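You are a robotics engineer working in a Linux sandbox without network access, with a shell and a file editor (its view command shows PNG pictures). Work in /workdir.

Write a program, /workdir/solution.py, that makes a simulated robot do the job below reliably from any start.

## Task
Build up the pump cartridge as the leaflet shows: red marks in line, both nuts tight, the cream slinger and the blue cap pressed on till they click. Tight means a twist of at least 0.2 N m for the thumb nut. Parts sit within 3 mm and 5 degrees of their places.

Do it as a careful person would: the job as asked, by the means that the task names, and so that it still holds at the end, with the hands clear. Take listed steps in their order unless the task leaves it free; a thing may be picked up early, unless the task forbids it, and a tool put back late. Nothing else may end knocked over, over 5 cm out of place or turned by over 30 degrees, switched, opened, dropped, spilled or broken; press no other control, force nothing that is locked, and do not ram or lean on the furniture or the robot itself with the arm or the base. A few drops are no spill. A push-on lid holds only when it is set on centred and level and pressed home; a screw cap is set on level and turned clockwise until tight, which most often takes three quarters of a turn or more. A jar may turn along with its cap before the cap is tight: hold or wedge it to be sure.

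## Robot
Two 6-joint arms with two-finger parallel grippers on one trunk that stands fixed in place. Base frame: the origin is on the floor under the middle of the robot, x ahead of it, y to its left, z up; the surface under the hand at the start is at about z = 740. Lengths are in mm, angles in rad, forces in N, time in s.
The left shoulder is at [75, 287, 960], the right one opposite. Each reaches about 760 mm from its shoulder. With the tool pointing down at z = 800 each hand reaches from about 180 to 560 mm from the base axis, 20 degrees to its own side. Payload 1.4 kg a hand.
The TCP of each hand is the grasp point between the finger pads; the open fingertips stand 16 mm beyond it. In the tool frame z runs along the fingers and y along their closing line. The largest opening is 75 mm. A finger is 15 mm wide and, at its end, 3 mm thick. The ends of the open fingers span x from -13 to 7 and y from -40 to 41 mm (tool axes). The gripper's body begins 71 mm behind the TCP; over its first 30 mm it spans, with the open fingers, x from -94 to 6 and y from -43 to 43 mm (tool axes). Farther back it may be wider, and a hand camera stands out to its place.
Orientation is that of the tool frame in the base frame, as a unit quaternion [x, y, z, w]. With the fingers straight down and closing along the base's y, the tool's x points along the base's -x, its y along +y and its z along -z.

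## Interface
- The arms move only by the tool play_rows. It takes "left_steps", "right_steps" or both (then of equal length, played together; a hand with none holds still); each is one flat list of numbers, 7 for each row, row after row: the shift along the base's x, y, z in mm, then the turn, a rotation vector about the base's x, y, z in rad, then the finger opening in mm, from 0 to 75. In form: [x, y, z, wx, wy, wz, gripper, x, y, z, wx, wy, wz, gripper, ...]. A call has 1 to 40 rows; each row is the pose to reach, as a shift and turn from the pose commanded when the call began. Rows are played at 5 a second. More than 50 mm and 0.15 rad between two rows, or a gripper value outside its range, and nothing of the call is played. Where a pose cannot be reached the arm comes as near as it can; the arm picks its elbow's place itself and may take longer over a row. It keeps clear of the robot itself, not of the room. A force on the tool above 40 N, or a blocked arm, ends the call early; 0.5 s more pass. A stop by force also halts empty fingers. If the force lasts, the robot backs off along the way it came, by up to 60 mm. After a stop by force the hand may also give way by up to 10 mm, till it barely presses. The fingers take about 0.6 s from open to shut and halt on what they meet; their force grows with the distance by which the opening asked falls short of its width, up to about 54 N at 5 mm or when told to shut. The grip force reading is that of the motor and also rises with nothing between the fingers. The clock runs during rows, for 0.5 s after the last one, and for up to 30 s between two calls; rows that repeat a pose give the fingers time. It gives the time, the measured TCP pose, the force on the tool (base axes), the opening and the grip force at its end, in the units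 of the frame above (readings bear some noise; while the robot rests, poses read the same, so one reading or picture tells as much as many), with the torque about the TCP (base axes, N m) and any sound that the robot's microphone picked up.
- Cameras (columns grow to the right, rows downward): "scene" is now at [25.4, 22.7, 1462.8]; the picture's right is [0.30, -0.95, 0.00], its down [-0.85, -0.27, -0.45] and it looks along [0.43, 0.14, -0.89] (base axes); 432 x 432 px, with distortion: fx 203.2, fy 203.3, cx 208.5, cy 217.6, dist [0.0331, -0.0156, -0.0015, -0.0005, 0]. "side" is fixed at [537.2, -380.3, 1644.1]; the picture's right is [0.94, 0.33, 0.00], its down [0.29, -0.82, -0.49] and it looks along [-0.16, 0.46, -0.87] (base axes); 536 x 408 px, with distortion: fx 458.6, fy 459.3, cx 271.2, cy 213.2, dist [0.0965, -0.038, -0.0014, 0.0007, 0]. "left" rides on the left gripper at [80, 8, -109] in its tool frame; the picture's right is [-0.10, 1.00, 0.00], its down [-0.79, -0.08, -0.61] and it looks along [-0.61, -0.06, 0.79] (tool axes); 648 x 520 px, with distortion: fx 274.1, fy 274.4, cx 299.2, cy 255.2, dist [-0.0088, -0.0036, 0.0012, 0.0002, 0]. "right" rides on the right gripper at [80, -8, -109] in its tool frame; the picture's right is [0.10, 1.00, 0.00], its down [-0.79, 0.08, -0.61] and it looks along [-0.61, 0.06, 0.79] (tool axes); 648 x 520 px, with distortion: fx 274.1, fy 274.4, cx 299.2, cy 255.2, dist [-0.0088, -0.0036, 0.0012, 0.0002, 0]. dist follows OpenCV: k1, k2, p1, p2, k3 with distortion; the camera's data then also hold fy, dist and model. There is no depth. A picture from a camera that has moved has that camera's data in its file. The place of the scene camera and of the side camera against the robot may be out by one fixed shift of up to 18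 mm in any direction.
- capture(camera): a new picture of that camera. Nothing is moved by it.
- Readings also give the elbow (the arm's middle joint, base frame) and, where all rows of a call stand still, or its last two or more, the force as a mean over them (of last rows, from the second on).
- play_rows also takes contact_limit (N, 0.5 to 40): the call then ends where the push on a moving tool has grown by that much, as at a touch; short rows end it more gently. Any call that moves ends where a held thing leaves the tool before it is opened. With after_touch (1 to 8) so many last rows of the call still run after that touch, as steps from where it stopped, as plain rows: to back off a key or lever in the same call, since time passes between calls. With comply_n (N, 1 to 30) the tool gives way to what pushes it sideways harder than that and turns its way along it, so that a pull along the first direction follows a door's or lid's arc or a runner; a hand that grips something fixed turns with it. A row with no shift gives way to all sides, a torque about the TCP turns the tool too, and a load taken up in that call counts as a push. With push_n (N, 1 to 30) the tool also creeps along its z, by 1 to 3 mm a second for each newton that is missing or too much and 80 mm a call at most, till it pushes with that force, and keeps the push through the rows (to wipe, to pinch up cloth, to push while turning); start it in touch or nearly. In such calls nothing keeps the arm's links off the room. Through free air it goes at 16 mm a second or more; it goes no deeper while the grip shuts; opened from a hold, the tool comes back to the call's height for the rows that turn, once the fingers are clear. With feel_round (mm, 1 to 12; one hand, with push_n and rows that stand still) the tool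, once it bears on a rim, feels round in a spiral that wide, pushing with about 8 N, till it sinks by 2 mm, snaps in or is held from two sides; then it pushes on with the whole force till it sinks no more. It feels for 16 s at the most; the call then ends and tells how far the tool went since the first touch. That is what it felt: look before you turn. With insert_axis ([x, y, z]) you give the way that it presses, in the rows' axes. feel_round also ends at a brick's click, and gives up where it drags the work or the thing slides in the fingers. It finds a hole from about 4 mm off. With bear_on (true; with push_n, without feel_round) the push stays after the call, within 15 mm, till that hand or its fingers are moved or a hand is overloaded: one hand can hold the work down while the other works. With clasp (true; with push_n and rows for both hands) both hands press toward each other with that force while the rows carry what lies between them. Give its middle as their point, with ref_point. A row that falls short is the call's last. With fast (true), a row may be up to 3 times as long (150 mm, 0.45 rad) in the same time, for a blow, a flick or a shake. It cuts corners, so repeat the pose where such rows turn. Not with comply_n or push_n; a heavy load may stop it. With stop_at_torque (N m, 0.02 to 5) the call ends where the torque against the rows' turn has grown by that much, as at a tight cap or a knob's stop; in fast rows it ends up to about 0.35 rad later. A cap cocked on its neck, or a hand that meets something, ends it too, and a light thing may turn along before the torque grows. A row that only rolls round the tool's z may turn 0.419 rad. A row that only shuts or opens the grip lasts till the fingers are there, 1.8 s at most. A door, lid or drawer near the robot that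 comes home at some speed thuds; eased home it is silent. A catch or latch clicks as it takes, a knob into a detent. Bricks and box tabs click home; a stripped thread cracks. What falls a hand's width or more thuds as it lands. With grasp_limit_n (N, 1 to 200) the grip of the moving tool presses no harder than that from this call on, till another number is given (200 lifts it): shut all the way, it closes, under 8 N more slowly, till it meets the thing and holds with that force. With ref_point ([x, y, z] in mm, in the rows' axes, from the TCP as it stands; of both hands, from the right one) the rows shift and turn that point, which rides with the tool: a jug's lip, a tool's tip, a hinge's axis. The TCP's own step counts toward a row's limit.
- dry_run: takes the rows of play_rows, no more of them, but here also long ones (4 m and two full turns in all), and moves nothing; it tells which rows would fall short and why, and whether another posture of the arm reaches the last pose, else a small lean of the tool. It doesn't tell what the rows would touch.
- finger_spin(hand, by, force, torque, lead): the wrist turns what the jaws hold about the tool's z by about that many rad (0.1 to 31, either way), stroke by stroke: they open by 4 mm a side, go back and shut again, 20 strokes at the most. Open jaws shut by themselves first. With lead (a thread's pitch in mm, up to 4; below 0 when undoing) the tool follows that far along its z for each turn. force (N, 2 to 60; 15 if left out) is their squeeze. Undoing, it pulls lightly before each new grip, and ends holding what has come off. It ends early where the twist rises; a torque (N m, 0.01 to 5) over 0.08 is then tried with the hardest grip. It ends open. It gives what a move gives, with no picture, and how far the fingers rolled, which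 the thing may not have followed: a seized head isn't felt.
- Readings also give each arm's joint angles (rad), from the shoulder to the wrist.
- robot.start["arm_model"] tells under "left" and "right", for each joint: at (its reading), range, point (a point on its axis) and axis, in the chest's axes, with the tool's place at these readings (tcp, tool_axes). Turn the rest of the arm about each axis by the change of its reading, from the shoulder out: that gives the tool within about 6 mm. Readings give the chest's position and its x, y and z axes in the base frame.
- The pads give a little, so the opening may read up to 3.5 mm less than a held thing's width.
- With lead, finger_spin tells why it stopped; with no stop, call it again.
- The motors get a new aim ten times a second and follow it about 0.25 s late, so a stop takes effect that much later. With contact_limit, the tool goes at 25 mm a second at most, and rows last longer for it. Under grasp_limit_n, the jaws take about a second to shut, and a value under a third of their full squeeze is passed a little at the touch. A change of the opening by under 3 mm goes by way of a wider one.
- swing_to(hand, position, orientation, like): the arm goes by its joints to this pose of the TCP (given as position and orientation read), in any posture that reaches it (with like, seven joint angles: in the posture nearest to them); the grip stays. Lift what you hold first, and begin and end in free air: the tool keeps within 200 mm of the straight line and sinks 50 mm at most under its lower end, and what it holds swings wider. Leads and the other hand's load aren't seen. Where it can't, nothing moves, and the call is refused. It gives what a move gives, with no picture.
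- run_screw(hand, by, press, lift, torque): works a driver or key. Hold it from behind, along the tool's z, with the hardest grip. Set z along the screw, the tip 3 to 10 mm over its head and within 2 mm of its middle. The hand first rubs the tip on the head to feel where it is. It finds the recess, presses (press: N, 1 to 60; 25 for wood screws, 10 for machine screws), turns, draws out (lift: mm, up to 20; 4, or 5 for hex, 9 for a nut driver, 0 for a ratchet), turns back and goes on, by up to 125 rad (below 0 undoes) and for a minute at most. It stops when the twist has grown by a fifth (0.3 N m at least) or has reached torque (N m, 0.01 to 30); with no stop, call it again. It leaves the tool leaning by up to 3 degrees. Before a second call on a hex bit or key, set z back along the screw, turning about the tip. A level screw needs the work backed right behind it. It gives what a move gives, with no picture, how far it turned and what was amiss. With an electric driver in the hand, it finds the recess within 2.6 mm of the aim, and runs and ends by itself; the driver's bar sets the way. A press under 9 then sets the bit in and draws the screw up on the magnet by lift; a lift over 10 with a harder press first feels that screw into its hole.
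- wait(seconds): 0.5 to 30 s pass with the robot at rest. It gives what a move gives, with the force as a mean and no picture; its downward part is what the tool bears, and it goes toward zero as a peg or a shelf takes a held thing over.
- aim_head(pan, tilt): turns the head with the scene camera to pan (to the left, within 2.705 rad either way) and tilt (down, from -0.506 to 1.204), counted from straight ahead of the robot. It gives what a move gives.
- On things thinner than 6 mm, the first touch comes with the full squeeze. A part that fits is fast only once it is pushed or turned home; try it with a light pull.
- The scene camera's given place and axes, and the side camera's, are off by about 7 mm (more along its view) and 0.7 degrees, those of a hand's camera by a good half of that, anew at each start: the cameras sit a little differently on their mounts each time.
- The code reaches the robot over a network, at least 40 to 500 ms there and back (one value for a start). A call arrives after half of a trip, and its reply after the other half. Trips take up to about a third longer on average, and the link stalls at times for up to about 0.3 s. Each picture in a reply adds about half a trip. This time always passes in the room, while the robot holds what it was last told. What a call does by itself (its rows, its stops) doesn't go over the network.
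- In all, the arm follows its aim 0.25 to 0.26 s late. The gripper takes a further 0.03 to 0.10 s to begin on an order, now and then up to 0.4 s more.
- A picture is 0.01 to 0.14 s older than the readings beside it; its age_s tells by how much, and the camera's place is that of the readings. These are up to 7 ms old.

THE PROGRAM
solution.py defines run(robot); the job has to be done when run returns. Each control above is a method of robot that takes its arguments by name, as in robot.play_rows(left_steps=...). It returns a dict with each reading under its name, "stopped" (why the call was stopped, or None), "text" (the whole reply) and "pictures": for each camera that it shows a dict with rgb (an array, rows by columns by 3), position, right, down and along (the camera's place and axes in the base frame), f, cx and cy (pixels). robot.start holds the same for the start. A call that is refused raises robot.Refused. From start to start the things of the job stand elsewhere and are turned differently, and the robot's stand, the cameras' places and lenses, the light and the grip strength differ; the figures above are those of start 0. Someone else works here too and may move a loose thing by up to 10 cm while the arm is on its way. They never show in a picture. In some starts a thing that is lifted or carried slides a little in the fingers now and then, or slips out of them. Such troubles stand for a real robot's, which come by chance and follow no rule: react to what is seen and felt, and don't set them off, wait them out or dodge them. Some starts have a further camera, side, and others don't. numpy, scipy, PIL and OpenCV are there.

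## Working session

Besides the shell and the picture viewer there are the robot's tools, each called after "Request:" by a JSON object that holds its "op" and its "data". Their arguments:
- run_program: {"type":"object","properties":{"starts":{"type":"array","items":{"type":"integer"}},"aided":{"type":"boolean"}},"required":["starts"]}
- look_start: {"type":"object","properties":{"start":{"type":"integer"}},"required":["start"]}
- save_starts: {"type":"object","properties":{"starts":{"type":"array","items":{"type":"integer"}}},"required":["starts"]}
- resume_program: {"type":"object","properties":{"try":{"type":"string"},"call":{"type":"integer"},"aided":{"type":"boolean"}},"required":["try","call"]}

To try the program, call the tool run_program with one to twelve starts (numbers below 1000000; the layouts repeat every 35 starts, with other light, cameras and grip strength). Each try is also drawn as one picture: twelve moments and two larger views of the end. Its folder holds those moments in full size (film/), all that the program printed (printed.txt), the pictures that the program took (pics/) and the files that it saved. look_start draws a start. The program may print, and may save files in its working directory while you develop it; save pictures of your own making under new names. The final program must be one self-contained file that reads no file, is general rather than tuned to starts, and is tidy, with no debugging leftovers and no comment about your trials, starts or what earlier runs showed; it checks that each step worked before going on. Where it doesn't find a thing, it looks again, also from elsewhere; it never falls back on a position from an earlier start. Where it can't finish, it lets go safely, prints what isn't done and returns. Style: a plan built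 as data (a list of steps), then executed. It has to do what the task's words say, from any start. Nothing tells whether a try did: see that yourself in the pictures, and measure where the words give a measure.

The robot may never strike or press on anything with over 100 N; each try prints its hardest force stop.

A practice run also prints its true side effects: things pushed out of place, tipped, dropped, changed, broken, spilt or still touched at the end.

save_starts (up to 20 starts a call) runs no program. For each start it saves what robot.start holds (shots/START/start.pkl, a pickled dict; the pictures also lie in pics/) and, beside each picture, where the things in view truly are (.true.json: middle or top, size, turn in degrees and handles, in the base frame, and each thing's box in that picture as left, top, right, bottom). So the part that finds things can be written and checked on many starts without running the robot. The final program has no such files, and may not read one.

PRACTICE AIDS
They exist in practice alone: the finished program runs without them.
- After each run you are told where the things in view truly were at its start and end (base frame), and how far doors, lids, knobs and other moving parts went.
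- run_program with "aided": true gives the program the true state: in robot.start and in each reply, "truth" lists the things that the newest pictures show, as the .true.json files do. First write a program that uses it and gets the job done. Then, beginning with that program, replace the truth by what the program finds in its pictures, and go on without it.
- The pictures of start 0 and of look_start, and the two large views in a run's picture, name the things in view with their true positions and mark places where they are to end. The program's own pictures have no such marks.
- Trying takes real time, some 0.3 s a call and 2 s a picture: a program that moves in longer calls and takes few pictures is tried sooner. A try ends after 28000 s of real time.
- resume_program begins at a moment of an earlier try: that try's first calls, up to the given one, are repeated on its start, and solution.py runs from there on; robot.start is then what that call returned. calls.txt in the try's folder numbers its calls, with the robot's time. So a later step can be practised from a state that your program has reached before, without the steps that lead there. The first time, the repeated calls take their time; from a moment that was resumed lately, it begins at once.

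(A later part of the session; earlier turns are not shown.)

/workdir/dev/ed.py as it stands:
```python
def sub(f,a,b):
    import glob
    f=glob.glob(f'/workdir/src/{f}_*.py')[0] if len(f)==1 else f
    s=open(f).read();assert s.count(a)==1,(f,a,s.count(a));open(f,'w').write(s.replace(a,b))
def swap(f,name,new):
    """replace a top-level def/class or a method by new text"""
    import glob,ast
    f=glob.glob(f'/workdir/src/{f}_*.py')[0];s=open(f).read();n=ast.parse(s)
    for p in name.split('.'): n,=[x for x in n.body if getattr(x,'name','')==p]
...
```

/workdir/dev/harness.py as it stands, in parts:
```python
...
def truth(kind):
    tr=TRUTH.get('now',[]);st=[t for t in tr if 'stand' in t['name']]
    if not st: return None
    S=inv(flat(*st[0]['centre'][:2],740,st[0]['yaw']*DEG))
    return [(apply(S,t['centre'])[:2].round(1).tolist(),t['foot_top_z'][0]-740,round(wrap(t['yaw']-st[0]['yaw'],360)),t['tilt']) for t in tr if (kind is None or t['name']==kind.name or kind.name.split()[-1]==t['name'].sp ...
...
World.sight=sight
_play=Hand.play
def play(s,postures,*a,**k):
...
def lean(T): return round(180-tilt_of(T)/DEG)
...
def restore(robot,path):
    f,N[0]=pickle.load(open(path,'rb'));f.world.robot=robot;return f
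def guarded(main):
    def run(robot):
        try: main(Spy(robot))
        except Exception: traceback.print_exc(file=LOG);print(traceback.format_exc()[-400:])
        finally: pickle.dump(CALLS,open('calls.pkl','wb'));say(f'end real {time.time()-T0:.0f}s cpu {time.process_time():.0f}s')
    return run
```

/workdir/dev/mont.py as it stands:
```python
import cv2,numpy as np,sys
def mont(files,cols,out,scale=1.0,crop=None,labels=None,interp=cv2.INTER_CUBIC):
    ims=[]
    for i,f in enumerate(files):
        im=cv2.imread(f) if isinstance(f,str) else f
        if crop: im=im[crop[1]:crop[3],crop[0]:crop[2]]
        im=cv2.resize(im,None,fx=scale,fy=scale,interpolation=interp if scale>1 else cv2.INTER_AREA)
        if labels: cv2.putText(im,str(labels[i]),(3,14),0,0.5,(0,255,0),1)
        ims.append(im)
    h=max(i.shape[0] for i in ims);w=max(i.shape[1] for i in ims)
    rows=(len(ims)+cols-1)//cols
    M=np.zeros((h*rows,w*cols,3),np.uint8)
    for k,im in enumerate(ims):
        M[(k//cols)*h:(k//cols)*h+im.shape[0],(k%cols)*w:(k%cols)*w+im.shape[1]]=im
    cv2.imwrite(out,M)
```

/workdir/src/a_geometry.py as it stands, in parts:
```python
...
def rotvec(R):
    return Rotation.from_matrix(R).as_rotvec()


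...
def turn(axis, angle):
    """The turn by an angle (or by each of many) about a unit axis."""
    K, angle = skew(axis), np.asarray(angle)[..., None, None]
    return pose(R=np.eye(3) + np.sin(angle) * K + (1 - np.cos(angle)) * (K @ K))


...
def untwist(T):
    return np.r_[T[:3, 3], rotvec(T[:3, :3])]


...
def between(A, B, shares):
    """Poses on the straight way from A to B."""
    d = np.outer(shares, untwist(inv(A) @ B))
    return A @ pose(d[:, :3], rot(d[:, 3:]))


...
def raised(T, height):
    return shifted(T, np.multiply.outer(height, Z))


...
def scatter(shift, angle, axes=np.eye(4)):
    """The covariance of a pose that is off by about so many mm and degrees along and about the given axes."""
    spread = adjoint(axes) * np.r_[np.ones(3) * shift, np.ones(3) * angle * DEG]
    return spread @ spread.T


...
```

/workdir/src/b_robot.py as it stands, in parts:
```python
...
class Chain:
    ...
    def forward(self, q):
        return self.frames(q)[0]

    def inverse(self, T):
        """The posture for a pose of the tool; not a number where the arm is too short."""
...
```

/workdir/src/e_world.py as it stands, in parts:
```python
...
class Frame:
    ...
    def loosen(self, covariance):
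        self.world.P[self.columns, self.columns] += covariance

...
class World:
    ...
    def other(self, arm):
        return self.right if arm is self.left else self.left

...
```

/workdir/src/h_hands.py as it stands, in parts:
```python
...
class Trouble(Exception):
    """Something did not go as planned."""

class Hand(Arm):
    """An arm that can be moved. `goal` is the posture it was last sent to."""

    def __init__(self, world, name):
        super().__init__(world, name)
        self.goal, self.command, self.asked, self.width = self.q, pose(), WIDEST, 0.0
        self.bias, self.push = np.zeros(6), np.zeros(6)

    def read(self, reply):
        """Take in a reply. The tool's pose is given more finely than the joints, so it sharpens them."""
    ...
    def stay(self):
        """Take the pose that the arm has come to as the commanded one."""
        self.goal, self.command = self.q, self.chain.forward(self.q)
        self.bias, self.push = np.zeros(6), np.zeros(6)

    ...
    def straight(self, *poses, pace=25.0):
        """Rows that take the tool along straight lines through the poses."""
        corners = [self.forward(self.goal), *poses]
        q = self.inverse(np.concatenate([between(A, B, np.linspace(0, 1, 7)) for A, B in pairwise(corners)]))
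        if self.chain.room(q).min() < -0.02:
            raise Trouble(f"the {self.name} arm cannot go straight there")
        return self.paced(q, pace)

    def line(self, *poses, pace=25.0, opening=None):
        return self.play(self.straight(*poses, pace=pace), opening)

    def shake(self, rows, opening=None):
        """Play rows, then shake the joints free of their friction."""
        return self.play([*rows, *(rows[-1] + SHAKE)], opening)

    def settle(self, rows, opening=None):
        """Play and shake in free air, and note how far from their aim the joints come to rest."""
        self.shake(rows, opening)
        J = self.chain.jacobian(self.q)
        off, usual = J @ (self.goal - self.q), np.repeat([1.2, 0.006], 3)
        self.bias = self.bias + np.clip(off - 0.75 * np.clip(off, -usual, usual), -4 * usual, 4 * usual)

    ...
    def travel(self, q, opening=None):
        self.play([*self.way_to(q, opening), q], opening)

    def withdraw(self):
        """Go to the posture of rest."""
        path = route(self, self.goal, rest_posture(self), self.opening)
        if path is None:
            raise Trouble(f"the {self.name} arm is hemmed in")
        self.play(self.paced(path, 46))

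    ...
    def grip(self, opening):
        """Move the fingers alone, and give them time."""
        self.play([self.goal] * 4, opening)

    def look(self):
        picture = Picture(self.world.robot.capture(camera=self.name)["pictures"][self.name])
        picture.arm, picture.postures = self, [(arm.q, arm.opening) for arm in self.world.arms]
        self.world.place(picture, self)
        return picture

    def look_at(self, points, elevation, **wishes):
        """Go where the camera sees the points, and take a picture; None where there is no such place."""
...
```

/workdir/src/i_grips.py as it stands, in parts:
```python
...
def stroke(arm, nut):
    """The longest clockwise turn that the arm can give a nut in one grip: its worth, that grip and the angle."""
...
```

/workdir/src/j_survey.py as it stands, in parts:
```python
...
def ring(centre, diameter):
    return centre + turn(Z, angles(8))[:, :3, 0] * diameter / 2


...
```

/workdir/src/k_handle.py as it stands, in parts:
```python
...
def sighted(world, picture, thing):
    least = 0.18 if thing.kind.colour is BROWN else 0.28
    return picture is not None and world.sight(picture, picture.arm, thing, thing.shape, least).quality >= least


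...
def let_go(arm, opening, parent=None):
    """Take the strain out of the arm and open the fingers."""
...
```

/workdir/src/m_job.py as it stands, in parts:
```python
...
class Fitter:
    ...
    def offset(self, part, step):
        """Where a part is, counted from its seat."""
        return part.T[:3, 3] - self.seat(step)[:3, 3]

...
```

```bash
cd /workdir; grep -v 'tray\|see . stand' runs/024*/log.txt | cut -c1-400 
```

```text
  89 [0.27 0.07 6.81]
  92 left 7.0 3.14 8
  96    see r thumb nut q=0.57 n=315 d=178 [-0.7 -0.  -0.2  0.1 -0.   0.2]
  96 [-0.12 -0.08  6.73] []
  97    settle l [-0.07  0.7  -0.05] bias [ 0.  -0.2  0.  -0.4 -0.6 -0.2]
  99    24.0 [ 5.  -2.9  1.4] [-0.07  0.11  0.06] lag [ -0.3  -0.8  -0.2   1.8  -0.1 -11.4]
 100    24.0 [ 0.6 -1.4  0.1] [ 0.02 -0.22  0.05] lag [  0.2   1.1   0.3   0.7  -2.2 -12. ]
 101    24.0 [1.  0.6 0.4] [-0.37 -0.22  0.01] lag [  0.6   1.4   0.3  -5.1   1.  -13.7]
 101 turned -3.13 dz [ 2.85 -1.06 -0.24]
 103    see r thumb nut q=0.59 n=317 d=178 [-0.1 -0.2  0.6 -0.   0.1 -0.1]
 103 [-0.31 -0.26  6.97] []
 104    settle l [ 0.39 -0.13 -0.01] bias [-0.1 -0.2  0.  -0.5 -1.  -0.2]
 106    24.4 [-3.6  0.8  0. ] [ 0.05 -0.12  0.03] lag [  0.2   0.7   0.2   0.2  -0.6 -12.2]
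 107    24.4 [-3.7  1.4  0.7] [-0.15 -0.23  0.06] lag [  0.4   0.7   0.2  -3.4   5.4 -12. ]
 108    24.4 [-1.   2.4 -0.3] [-0.29 -0.23  0.05] lag [ 1.7  1.5  0.2 -2.4  6.2 -6.8]
 108 turned -3.14 dz [ 3.32 -0.58 -0.6 ]
 110    see r thumb nut q=0.59 n=317 d=177 [ 0.  -0.3  0.  -0.   0.  -0.1]
 110 [-0.37 -0.44  6.42] []
 111    settle l [-0.1   1.12 -0.4 ] bias [-0.  -0.4  0.1 -0.6 -1.2 -0.5]
 113    24.3 [ 3.8 -2.3  0.7] [-0.11  0.12  0.07] lag [ 0.4 -0.1  0.2  0.  -0.3 -5. ]
 114    24.3 [ 3.4 -3.1  1.9] [0.02 0.03 0.09] lag [  0.4   0.6   0.5  -3.7   6.1 -11.1]
 115    24.3 [-2.2  1.3  0. ] [0.03 0.   0.09] lag [ 1.7  1.6  0.6 -2.3  6.9 -6.5]
 115 turned -3.14 dz [ 3.33 -0.31 -0.38]
 117    see r thumb nut q=0.62 n=314 d=178 [-0.  -0.2 -0.1  0.  -0.  -0.1]
 117 [-0.4  -0.57  5.96] []
 118    settle l [ 0.7  -0.21 -0.2 ] bias [-0.2 -0.4  0.2 -1.1 -1.9 -0.5]
 120    24.6 [-2.   0.4 -0.1] [ 0.03 -0.04  0.08] lag [  0.4   0.4   0.3   2.4  -2.9 -12.2]
 121    24.6 [-1.1  0.1  0.9] [-0.13 -0.23  0.05] lag [  0.5   0.7   0.3  -3.9   1.4 -15.2]
 122    24.5 [ 5.4 -3.7  0.1] [-0.08 -0.04  0.04] lag [ 2.2  1.3 -0.5 -5.8  4.7 -4.5]
 122 turned -3.14 dz [3.82 0.1  0.35]
 124    see r thumb nut q=0.57 n=313 d=177 [ 0.  -0.2 -0.7  0.  -0.1 -0.1]
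 124 [-0.42 -0.73  5.59] []
 125    settle l [ 0.27  0.38 -0.92] bias [-0.3 -0.5  0.4 -0.7 -2.2 -0.2]
 127    24.3 [-1.3 -0.2  0.7] [0.18 0.03 0.06] lag [  1.2   0.3   0.6   2.    0.3 -14.2]
 128    24.3 [-2.5  2.1  0.3] [-0.05 -0.17  0.07] lag [  1.6   0.8   0.9  -3.6   8.5 -11.2]
 129    24.3 [ 6.1 -3.3 -0.2] [-0.02  0.06  0.06] lag [  2.3   1.4   0.3  -3.8   9.  -10.2]
 129 turned -3.13 dz [ 3.33 -0.15 -0.05]
 131    see r thumb nut q=0.61 n=313 d=177 [ 0.  -0.2 -0.4 -0.   0.  -0. ]
 131 [-0.4  -0.93  5.16] []
 132    settle l [-1.05 -0.36 -0.42] bias [-0.  -0.4  0.5 -0.9 -1.8  0.2]
 134    24.5 [-1.1  0.1  0.2] [0.12 0.18 0.09] lag [  1.7   0.6   0.   -1.4   3.2 -15.5]
 135    24.5 [ 0.7 -0.6 -0.3] [-0.06 -0.31  0.04] lag [  2.1   0.8   0.1  -2.3   8.4 -13.3]
 136    24.5 [ 3.3 -1.3  0.3] [-0.03 -0.04  0.07] lag [  3.    1.   -0.2  -6.   12.5 -15.2]
 136 turned -3.13 dz [3.39 0.86 0.07]
 138    see r thumb nut q=0.60 n=312 d=177 [-0.1 -0.2 -0.5 -0.   0.  -0. ]
 138 [-0.46 -0.98  4.89] []
 139    settle l [-0.63 -0.34  0.41] bias [ 0.1 -0.3  0.4 -1.  -2.1  0.2]
 141    24.4 [-4.1  2.3  0. ] [-0.08 -0.14  0.08] lag [ 2.4  0.5 -0.6 -0.6  3.8 -8.2]
 142    24.4 [-0.7 -0.1 -1.2] [-0.03 -0.23  0.06] lag [  2.6   0.9  -0.7  -1.6  14.4 -12.3]
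 143    24.4 [ 4.7 -2.6  0.4] [ 0.09 -0.02  0.09] lag [  4.8   1.   -1.1  -4.9  13.9 -12.2]
 143 turned -3.13 dz [ 4.61  1.94 -0.09]
 145    see r thumb nut q=0.63 n=312 d=177 [ 0.  -0.2 -0.3 -0.  -0.1  0. ]
 145 [-0.47 -1.08  4.55] []
 145 end real 174s cpu 2s
```

```bash
cd /workdir/dev; python - <<'E'
from ed import *
swap('h','Hand.play','''
    def play(self, postures, opening=None, **options):
        """Go through the postures, one row each (more where a step is long). Gives the text of the replies."""
        postures = np.array(postures)
        if np.isnan(postures).any():
            raise Trouble(f"the {self.name} arm does not reach that far")
        self.asked = self.asked if opening is None else float(np.clip(opening, 0, WIDEST))
        poses = []
        for A, B in pairwise([self.command, *self.aim(postures)]):
            d = untwist(inv(A) @ B) / (3 if options.get("fast") else 1)
            count = 1 + int(max(norm(d[:3]) / 48, norm(d[3:]) / 0.146))
            poses += list(between(A, B, np.arange(1, count + 1) / count))
        text = ""
        for first in range(0, len(poses), 40):
            some, C = poses[first:first + 40], self.command
            rows = [(*(T[:3, 3] - C[:3, 3]), *rotvec(T[:3, :3] @ C[:3, :3].T), self.asked) for T in some]
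            reply = self.world.robot.play_rows(**{self.name + "_steps": np.ravel(rows).tolist()}, **options)
            for arm in self.world.arms:
                arm.read(reply)
            self.command, text = some[-1], text + reply["text"]
            if reply["stopped"] or "out of reach" in reply["text"]:
                self.stay()
                raise Stopped(reply["stopped"] or f"the {self.name} arm fell short")
        self.goal = postures[-1]
        return text
''')
sub('h','''class Hand(Arm):''','''class Stopped(Trouble):
    """A move ended early."""


class Hand(Arm):''')
E
cat > x1.py <<'E'
def main(robot):
    f=restore(robot,'/workdir/runs/023_start0/ck_0089.pkl');w=f.world
    st=PLAN[14];a=w.right;t=a.held
    for h in w.arms: h.read(robot.start)
    let_go(a,38,f.stand);a.line(raised(a.T,45))
    (v,g,ang),a=max(((stroke(h,t),h) for h in w.arms),key=lambda o:o[0][0]);say(a.name,v,ang,lean(t.T@g.G));o=w.other(a)
    o.withdraw()
    a.travel(a.inverse(raised(t.T@g.G,40)),38)
    arc=lambda step:a.inverse(t.T@turn(Z,-np.linspace(0,ang,int(ang/step)+1))@g.G)
    p=o.look_at(ring(t.centre,30),20,shun=arc(.7));sighted(w,p,f.stand);sighted(w,p,t);say(f.offset(t,st),truth(NUT))
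    a.settle(a.straight(t.T@g.G))
    for k in range(24):
        fast=k<11;q=arc(.3 if fast else .1);T0_=a.T
        try: a.play([*[q[0]]*2,*q],0,**(dict(fast=True) if fast else dict(stop_at_torque=.3)))
        except Stopped as e: say('STOP',e,a.force,a.torque,rotvec((a.T@inv(T0_))[:3,:3])[2]);break
        say('  ',k,a.opening,a.force,a.torque,'lag',(untwist(inv(a.forward(a.goal))@a.T)*np.repeat([1,1000],3)).round(1))
        t.local=raised(t.local,-.5);t.loosen(scatter((0,0,.5),0))
        a.play([*[q[-1]]*2,*arc(.3)[::-1]],38,fast=True)
        if k%3==2: p=o.look();sighted(w,p,t);say(f.offset(t,st),truth(NUT))
    o.shake([o.goal]);say('other',o.T[:3,3]-o.forward(o.goal)[:3,3])
    a.play([a.q]*3,38);a.settle(arc(.13)[6::-1]);a.grip(0);T0_=a.T;G=inv(t.T)@a.T
    for d in (.03,.05,.07,.1,.13,.16,.2,.25,.3,.4):
        a.play([a.inverse(t.T@turn(Z,-d)@G)]*3);say(d,rotvec((a.T@inv(T0_))[:3,:3])[2]*1000,a.torque,a.opening)
run=guarded(main)
E
```

```text
(no output)
```

Request:
{"op": "resume_program", "data": {"try": "023_start0", "call": 89, "aided": true}}

```text
start 0: the program ran to its end; ended at 350 s after 51 calls; force stops 0; side effects: vp nut0 is still touched; picture: runs/025_start0/film.png
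truly, at the start (base frame, mm): cartridge stand middle [396.0, 71.0, 794.0], turned -15.0 degrees; thick stator ring middle [267.0, 303.0, 766.0], turned -92.0 degrees; middle plate middle [440.0, 534.0, 754.0], turned 21.0 degrees; thin stator ring middle [281.0, 512.0, 760.0], turned -12.0 degrees; end cover middle [402.0, 312.0, 761.0], turned -94.0 degrees; tall rotor middle [585.0, 510.0, 766.0], turned 71.0 degrees; short rotor middle [502.0, 404.0, 777.0], turned 86.0 degrees; long vane middle [298.0, -101.0, 760.0], turned -93.0 degrees; short vane middle [619.0, -187.0, 748.0], turned 14.0 degrees; dowel pin middle [363.0, -105.0, 759.0], turned -93.0 degrees; clamp washer middle [357.0, -215.0, 764.0], turned -93.0 degrees; long vane middle [295.0, -156.0, 760.0], turned -93.0 degrees; short vane middle [224.0, -186.0, 748.0], turned 10.0 degrees; dowel pin middle [360.0, -160.0, 759.0], turned -93.0 degrees; clamp washer middle [354.0, -269.0, 764.0], turned -93.0 degrees; bearing bush middle [262.0, 91.0, 748.0], turned 19.0 degrees
truly, at the end (base frame, mm): cartridge stand middle [396.0, 71.0, 794.0], turned -15.0 degrees; thick stator ring middle [267.0, 303.0, 766.0], turned -92.0 degrees; middle plate middle [440.0, 534.0, 754.0], turned 21.0 degrees; thin stator ring middle [281.0, 512.0, 760.0], turned -12.0 degrees; end cover middle [402.0, 312.0, 761.0], turned -94.0 degrees; tall rotor middle [585.0, 510.0, 766.0], turned 71.0 degrees; short rotor middle [502.0, 404.0, 777.0], turned 86.0 degrees; long vane middle [298.0, -101.0, 760.0], turned -93.0 degrees; short vane middle [619.0, -187.0, 748.0], turned 14.0 degrees; dowel pin middle [363.0, -105.0, 759.0], turned -93.0 degrees; clamp washer middle [357.0, -215.0, 764.0], turned -93.0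 degrees; long vane middle [295.0, -156.0, 760.0], turned -93.0 degrees; short vane middle [224.0, -186.0, 748.0], turned 10.0 degrees; dowel pin middle [360.0, -160.0, 759.0], turned -93.0 degrees; clamp washer middle [354.0, -269.0, 764.0], turned -93.0 degrees; bearing bush middle [262.0, 91.0, 748.0], turned 19.0 degrees
```

```bash
cd /workdir; grep -v 'tray\|see . ' runs/025*/log.txt | cut -c1-400 
```

```text
  92 left 7.01 3.14 8
  96 [-0.15 -0.12  6.79] []
  97    settle l [-0.35  0.18  1.11] bias [ 0.1 -0.1 -0.3  0.1 -0.8  0.7]
  98    0 24.3 [ 5.1 -2.8  1.5] [-0.02  0.37  0.02] lag [ 0.9  1.7 -1.5 -9.9  1.3 -7.3]
 100    1 24.8 [ 4.8 -2.9  0.2] [ 0.11 -0.06  0.08] lag [  4.8   1.1   1.9  -4.1  12.  -15.5]
 102    2 24.5 [0.4 0.2 1.6] [-0.09  0.04  0.06] lag [  3.2   1.6   1.8  -4.5  13.7 -11.3]
 104 [-0.12 -0.36  5.63] []
 105    3 24.4 [ 3.  -1.4 -0.4] [-0.03 -0.31  0.05] lag [  4.4   1.    1.9  -1.   13.1 -10.3]
 107    4 24.9 [ 6.2 -4.   0.5] [0.19 0.35 0.04] lag [ 3.3  1.6  1.7 -3.8 13.9 -7. ]
 109    5 24.5 [0.1 0.2 0.7] [-0.26 -0.37  0.05] lag [  4.7   1.    2.5   0.6  12.5 -11. ]
 111 [-0.2  -0.58  4.26] []
 112    6 24.5 [ 5.9 -3.9  0.2] [0.08 0.07 0.05] lag [ 3.7  1.3  1.1 -1.3 14.  -8.1]
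 114    7 24.4 [ 1.3 -0.5 -0.9] [0.11 0.1  0.03] lag [  3.5   1.    1.4  -2.7  12.5 -13.8]
 116    8 24.6 [ 4.3 -2.2  0. ] [ 0.   -0.08  0.  ] lag [ 3.3  1.4  1.  -1.7 12.3 -9.5]
 118 [-0.25 -0.77  2.82] []
 119    9 24.5 [-1.8  1.9 -0.1] [-0.16 -0.42  0.05] lag [  5.3   0.7   1.6  -0.7  15.3 -13.2]
 121    10 24.4 [-0.6  1.3  0.2] [-0.37 -0.46  0.05] lag [  4.9   1.    1.7   3.9  16.6 -15.1]
 123    11 24.1 [-1.7  1.2 -1.3] [0.02 0.01 0.22] lag [  3.9   0.5   2.1  -0.6  15.8 -23.7]
 125 [-0.22 -0.85  1.34] []
 126 !! play_rows stopped in row 10 (left hand): the torque grew by the amount asked; the commanded pose is now the measured one ['stopped in row 10 (left hand): the torque grew by the amount asked; the commanded pose is now the measured one']
 126 STOP stopped in row 10 (left hand): the torque grew by the amount asked; the commanded pose is now the measured one [0.9 0.  1.2] [ 0.   -0.02 -0.11] -0.53
 127 other [-1.49 -0.57  1.16]
 129    settle l [-0.81  0.64 -2.17] bias [ 0.2 -0.2  1.3 -0.3 -1.3 -2.2]
 131 0.03 -1.48 [-0.03 -0.11  0.24] 24.2
 132 0.05 -2.56 [-0.24 -0.27  0.37] 24.2
 133 0.07 -6.99 [-0.18 -0.25  0.48] 24.2
 134 0.1 -32.64 [0.1  0.01 0.57] 24.1
 135 0.13 -65.07 [-0.1  -0.22  0.5 ] 24.2
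 136 0.16 -87.75 [-0.03 -0.04  0.61] 24.2
 137 0.2 -125.63 [ 0.02 -0.03  0.6 ] 24.2
 138 0.25 -180.97 [ 0.02 -0.05  0.58] 24.2
 139 0.3 -233.09 [-0.1  -0.16  0.45] 24.2
 140 0.4 -353.42 [0.02 0.06 0.23] 23.6
 140 end real 118s cpu 2s
```

```bash
cd /workdir; ls; wc -l src/*.py dev/*.py; cat solution.py; cat dev/harness.py; cat dev/core.py; cat dev/ed.py
```

```text
dev
pics
runs
shots
solution.py
src
start0
v
   253 src/a_geometry.py
   114 src/b_robot.py
   134 src/c_parts.py
   175 src/d_vision.py
   221 src/e_world.py
   216 src/f_find.py
   180 src/g_clear.py
   151 src/h_hands.py
   164 src/i_grips.py
   169 src/j_survey.py
   114 src/k_handle.py
   199 src/m_job.py
    70 dev/core.py
    11 dev/ed.py
    67 dev/harness.py
    85 dev/lib0.py
   107 dev/lib1.py
    15 dev/mont.py
    12 dev/show.py
    22 dev/survey_sol.py
    13 dev/t1.py
     9 dev/t10.py
    32 dev/t11.py
    32 dev/t12.py
    24 dev/t13.py
    28 dev/t14.py
    14 dev/t15.py
    12 dev/t16.py
    18 dev/t17.py
    10 dev/t18.py
    15 dev/t19.py
    11 dev/t2.py
    20 dev/t20.py
    11 dev/t21.py
    52 dev/t3.py
    16 dev/t4.py
    21 dev/t5.py
    23 dev/t6.py
    33 dev/t7.py
    19 dev/t8.py
     9 dev/t9.py
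    97 dev/vis0.py
    24 dev/x1.py
  3022 total
import sys;sys.path.insert(0,'/workdir/dev')
import core
for f in ('harness','x1'): exec(compile(open(f'/workdir/dev/{f}.py').read(),f'/workdir/dev/{f}.py','exec'),core.__dict__)
run=core.run
"""dev: logging wrapper round the real program"""

import traceback
LOG=open('log.txt','a');T0=time.time();N=[0];TRUTH={};CALLS=[]
def say(*a): print(f'{N[0]:4d}',*[np.round(x,2) if isinstance(x,(np.ndarray,float)) else x for x in a],file=LOG,flush=True)
class Spy:
    def __init__(s,r): s.r=r;s.start=r.start;s.Refused=r.Refused
    def __reduce__(s): return (int,())
    def __getattr__(s,name):
        def f(**kw):
            r=getattr(s.r,name)(**kw);N[0]+=1
            ex=[l for l in r['text'].split('\n') if not l.startswith(('left_','right_','time','chest','head','stops so'))and 'allow' not in l]
            if name!='capture' and (ex or r['stopped']): say('!!',name,r['stopped'],ex)
            if r.get('truth') and name=='capture': TRUTH['now']=r['truth']
            return r
        return f
def truth(kind):
    tr=TRUTH.get('now',[]);st=[t for t in tr if 'stand' in t['name']]
    if not st: return None
    S=inv(flat(*st[0]['centre'][:2],740,st[0]['yaw']*DEG))
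    return [(apply(S,t['centre'])[:2].round(1).tolist(),t['foot_top_z'][0]-740,round(wrap(t['yaw']-st[0]['yaw'],360)),t['tilt']) for t in tr if (kind is None or t['name']==kind.name or kind.name.split()[-1]==t['name'].split()[-1] and kind in (WASHER,VALVE,CAP,SLINGER)) and norm(apply(S,t['centre'])[:2])<70]
os.makedirs('d',exist_ok=True)
_look=Hand.look
def look(s):
    p=_look(s);p.n=N[0];return p
Hand.look=look
_sight=World.sight
def sight(s,picture,arm,frame,shape,least=.45):
    before=inv(arm.camera.T)@frame.T;f=_sight(s,picture,arm,frame,shape,least)
    if s.bench is not None:
        name=frame.kind.name if isinstance(frame,Thing) else 'fingers';c=apply(f.T,shape.centre)
        say('   see',arm.name[0],name,f'q={f.quality:.2f} n={f.seen:.0f} d={picture.distance(c):.0f}',(untwist(inv(before)@inv(arm.camera.T)@frame.T)/np.repeat([1,DEG],3)).round(1))
        pickle.dump((picture.T,picture.focal,picture.middle,picture.distortion,picture.rgb,[(t.kind.name,t.T) for t in s.things],[(a.opening,a.T) for a in s.arms],name,apply(frame.T,shape.centre)),open(f'd/{picture.n:04d}.pkl','wb'))
    return f
World.sight=sight
_play=Hand.play
def play(s,postures,*a,**k):
    try: return _play(s,postures,*a,**k)
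    finally: CALLS.append((N[0],s.name,s.chain.inverse(s.command),s.q,s.force,s.torque,s.goal,s.held and s.held.kind.name))
Hand.play=play
_settle=Hand.settle
def settle(s,*a,**k):
    r=_settle(s,*a,**k);say('   settle',s.name[0],s.T[:3,3]-s.forward(s.goal)[:3,3],'bias',(s.bias*np.repeat([1,1000],3)).round(1));return r
Hand.settle=settle
def trace(name,fmt=lambda a,r:''):
    owner,_,attr=name.rpartition('.');g=getattr(globals()[owner],attr) if owner else globals()[attr]
    def f(*a,**k):
        t=time.process_time()
        try: r=g(*a,**k)
        except Trouble as e: say(name,'TROUBLE',e);raise
        say(name,fmt(a,r),f'[{time.process_time()-t:.1f}s]');return r
    setattr(globals()[owner],attr,f) if owner else globals().__setitem__(attr,f)
def lean(T): return round(180-tilt_of(T)/DEG)
trace('identify',lambda a,r:f'{a[1][:3,3]} {r.kind and r.kind.name} {r.merit:.2f} tilt {r.kind and round(tilt_of(r.T)/DEG)}')
trace('Fitter.choose_grip',lambda a,r:f'{a[1].kind.name} at {a[2][:3,3].round()} cost {r[0]:.2f} '+(f'{r[1].name} w={r[2].width} lean={lean(a[2]@r[2].G)}' if r[1] else ''))
trace('close_on',lambda a,r:f'{a[0].opening} of {a[2].width}')
for n in ('pass_on','set_down','sweep','close_looks'): trace(n)
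def checkpoint(f,tag):
    pickle.dump((f,N[0]),open(f'ck_{N[0]:04d}.pkl','wb'));say('==== checkpoint',tag,f'real {time.time()-T0:.0f}s cpu {time.process_time():.0f}s')
def restore(robot,path):
    f,N[0]=pickle.load(open(path,'rb'));f.world.robot=robot;return f
def guarded(main):
    def run(robot):
        try: main(Spy(robot))
        except Exception: traceback.print_exc(file=LOG);print(traceback.format_exc()[-400:])
        finally: pickle.dump(CALLS,open('calls.pkl','wb'));say(f'end real {time.time()-T0:.0f}s cpu {time.process_time():.0f}s')
    return run
"""dev: loads the src modules into one namespace"""
import os;os.environ['OPENBLAS_NUM_THREADS']='1'
import glob,pickle,sys,time
for _f in sorted(glob.glob('/workdir/src/[a-y]_*.py')): exec(compile(open(_f).read(),_f,'exec'))
np.set_printoptions(suppress=True,linewidth=200,precision=2)
from mont import mont
def load(run,sel=None):
    import lib1
    L=pickle.load(open(f'/workdir/runs/{run}/log.pkl','rb'));out=[]
    for n,_,m in L:
        if n=='snap' and m['cam'] in lib1.K and (sel is None or sel(m)):
            p=Picture(dict(m,rgb=cv2.imread(f'/workdir/runs/{run}/'+m['file'])[...,::-1]));p.h=m['cam'];p.name=m['file'];p.truth=m['truth']
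            p.state={h:(lib1.K[h].qmeas(m['state'],h),m['state'][h+'_opening']) for h in lib1.K};out.append(p)
    np.set_printoptions(suppress=True,linewidth=200,precision=2)
    return out
def goto(w,p):
    for a in w.arms: a.moved(*p.state[a.name])
    a=getattr(w,p.h);w.place(p,a);return a
def draw(p,bodies,scale=2,centre=None,box=None,flip=True,gamma=.8,dots=True):
    c0=np.zeros(2,int);sz=p.size
    if centre is not None:
        sz=np.array([box,box]);c0=np.clip(p.pixels(np.array(centre,float))-box/2,0,p.size-box).astype(int)
    im=(255*(p.rgb[c0[1]:c0[1]+sz[1],c0[0]:c0[0]+sz[0],::-1]/255)**gamma).astype('uint8')
    im=cv2.resize(im,None,fx=scale,fy=scale,interpolation=cv2.INTER_CUBIC)
    for k,(s,T) in enumerate(bodies):
        v=View(p,apply(T,s.centre),s.radius,[b for j,b in enumerate(bodies) if j!=k]);o=v.outline(s,T)
        for u in (o[0]+v.corner-c0+.5)*scale-.5: cv2.circle(im,tuple(int(a) for a in np.round(u)),0 if scale<5 else 1,[(0,255,0),(255,255,0),(255,0,255)][k%3],-1)
    return im[::-1,::-1].copy() if flip else im
def ortho(P,z,xr,yr,s=1.,best=False):
    G=np.stack(np.meshgrid(np.arange(xr[1],xr[0],-s),np.arange(yr[1],yr[0],-s),[z],indexing='ij'),-1)[:,:,0];S=0;W=1e-20
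    for p in P:
        u=p.pixels(G);m=cv2.dilate(p.cover(p.grippers),np.ones((15,15)))
        w=p.shows(u)*(sample(m,u)==0)*(300/norm(G-p.T[:3,3],axis=-1))**(6 if not best else 30);S=S+sample(p.rgb,u,cv2.INTER_CUBIC)*w[...,None];W=W+w
    return (S/W[...,None]).astype('uint8')[...,::-1].copy()
from scipy.spatial import cKDTree
def shapefit(items,make,th,prior,iters=4,play=1.,sd=3.,reach=4,name=''):
    """items: list of [pictures,T,bodies]"""
    th=np.array(th,float);n=len(th);th0=th.copy()
    for it in range(iters):
        H=np.eye(n)/np.array(sd)**2;g=H@(th0-th);Q=[];R=[]
        for item in items:
            P,T=item[:2];mk=(lambda t:make(t,*item[3:]));m0=mk(th);ms=[mk(th+.05*e) for e in np.eye(n)]
            V=[View(p,apply(T,m0.centre),m0.radius+10,item[2]) for p in P]
            f=align(m0,T,prior,V,reach if it<2 else 2,play);item[1]=T=f.T;Q.append(f.quality);rows=[]
            if f.quality<.3: continue
            for k,v in enumerate(V):
                px,nn,ln,gr,mo=v.outline(m0,T)
                if len(px)<5: continue
                wd=(reach/2.5 if it<2 else .8);pl,st=v.steps(px,nn,reach);tr=st/(1+(pl/wd)**2)**2;b=np.arange(len(px)),tr.argmax(1);o=px+nn*pl[b][:,None]
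                def res(m):
                    a=v.outline(m,T);d,i=cKDTree(np.c_[a[0],a[3]*100,a[1]*8]).query(np.c_[px,gr*100,nn*8]);return ((px-a[0][i])*unit(a[1][i]+nn)).sum(1)
                A=np.array([-res(m)/.05 for m in ms]).T;w=tr[b]*np.minimum(ln/3,1)*(np.abs(A).max(1)<5)/.16
                S=np.zeros((len(px),2*len(V)));S[:,2*k:2*k+2]=nn;rows.append((A,np.c_[mo,S],w,pl[b]))
            A,Jm,w,r=map(np.concatenate,zip(*rows));K=np.diag(np.r_[np.zeros(6),np.full(2*len(V),play**-2)]);K[:6,:6]=np.linalg.inv(prior)
            Hp=np.linalg.inv(Jm.T@(Jm*w[:,None])+K);C=A.T@(Jm*w[:,None])
            H+=A.T@(A*w[:,None])-C@Hp@C.T;g+=A.T@(w*r)-C@Hp@(Jm.T@(w*r))
        th=th+np.linalg.solve(H,g)*1.2
    print(name,th.round(2),'sd',np.sqrt(np.diag(np.linalg.inv(H))).round(2),'q',np.mean(Q).round(2),np.min(Q).round(2),len(Q))
    return th
import copyreg
KINDS={k.name:k for k in list(globals().values()) if isinstance(k,Kind)}
def _kind(n): return KINDS[n]
def _shape(n): return KINDS[n].shape
def _solids(s): return Shape(*s)
copyreg.pickle(Kind,lambda k:(_kind,(k.name,)))
copyreg.pickle(Shape,lambda s:next(((_shape,(k.name,)) for k in KINDS.values() if k.shape is s),None) or (gripper,(round(2*(s.solids[0].high[:,1].min()+.1),1),)))
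def dump(run,n):
    T,fo,mi,di,rgb,th,gr,name,c=pickle.load(open(glob.glob(f'/workdir/runs/{run}')[0]+f'/d/{n:04d}.pkl','rb'))
    p=Picture(dict(rgb=rgb,f=fo[0],fy=fo[1],cx=mi[0],cy=mi[1],dist=di));p.T=T;p.grippers=[(gripper(round(o,1)),G) for o,G in gr];p.things=th
    return p
def sub(f,a,b):
    import glob
    f=glob.glob(f'/workdir/src/{f}_*.py')[0] if len(f)==1 else f
    s=open(f).read();assert s.count(a)==1,(f,a,s.count(a));open(f,'w').write(s.replace(a,b))
def swap(f,name,new):
    """replace a top-level def/class or a method by new text"""
    import glob,ast
    f=glob.glob(f'/workdir/src/{f}_*.py')[0];s=open(f).read();n=ast.parse(s)
    for p in name.split('.'): n,=[x for x in n.body if getattr(x,'name','')==p]
    L=s.split('\n');a=min([n.lineno]+[d.lineno for d in n.decorator_list])
    open(f,'w').write('\n'.join(L[:a-1]+(new.strip('\n').split('\n') if new else [])+L[n.end_lineno+(0 if new else 1 if '.' in name else 2):]))
```

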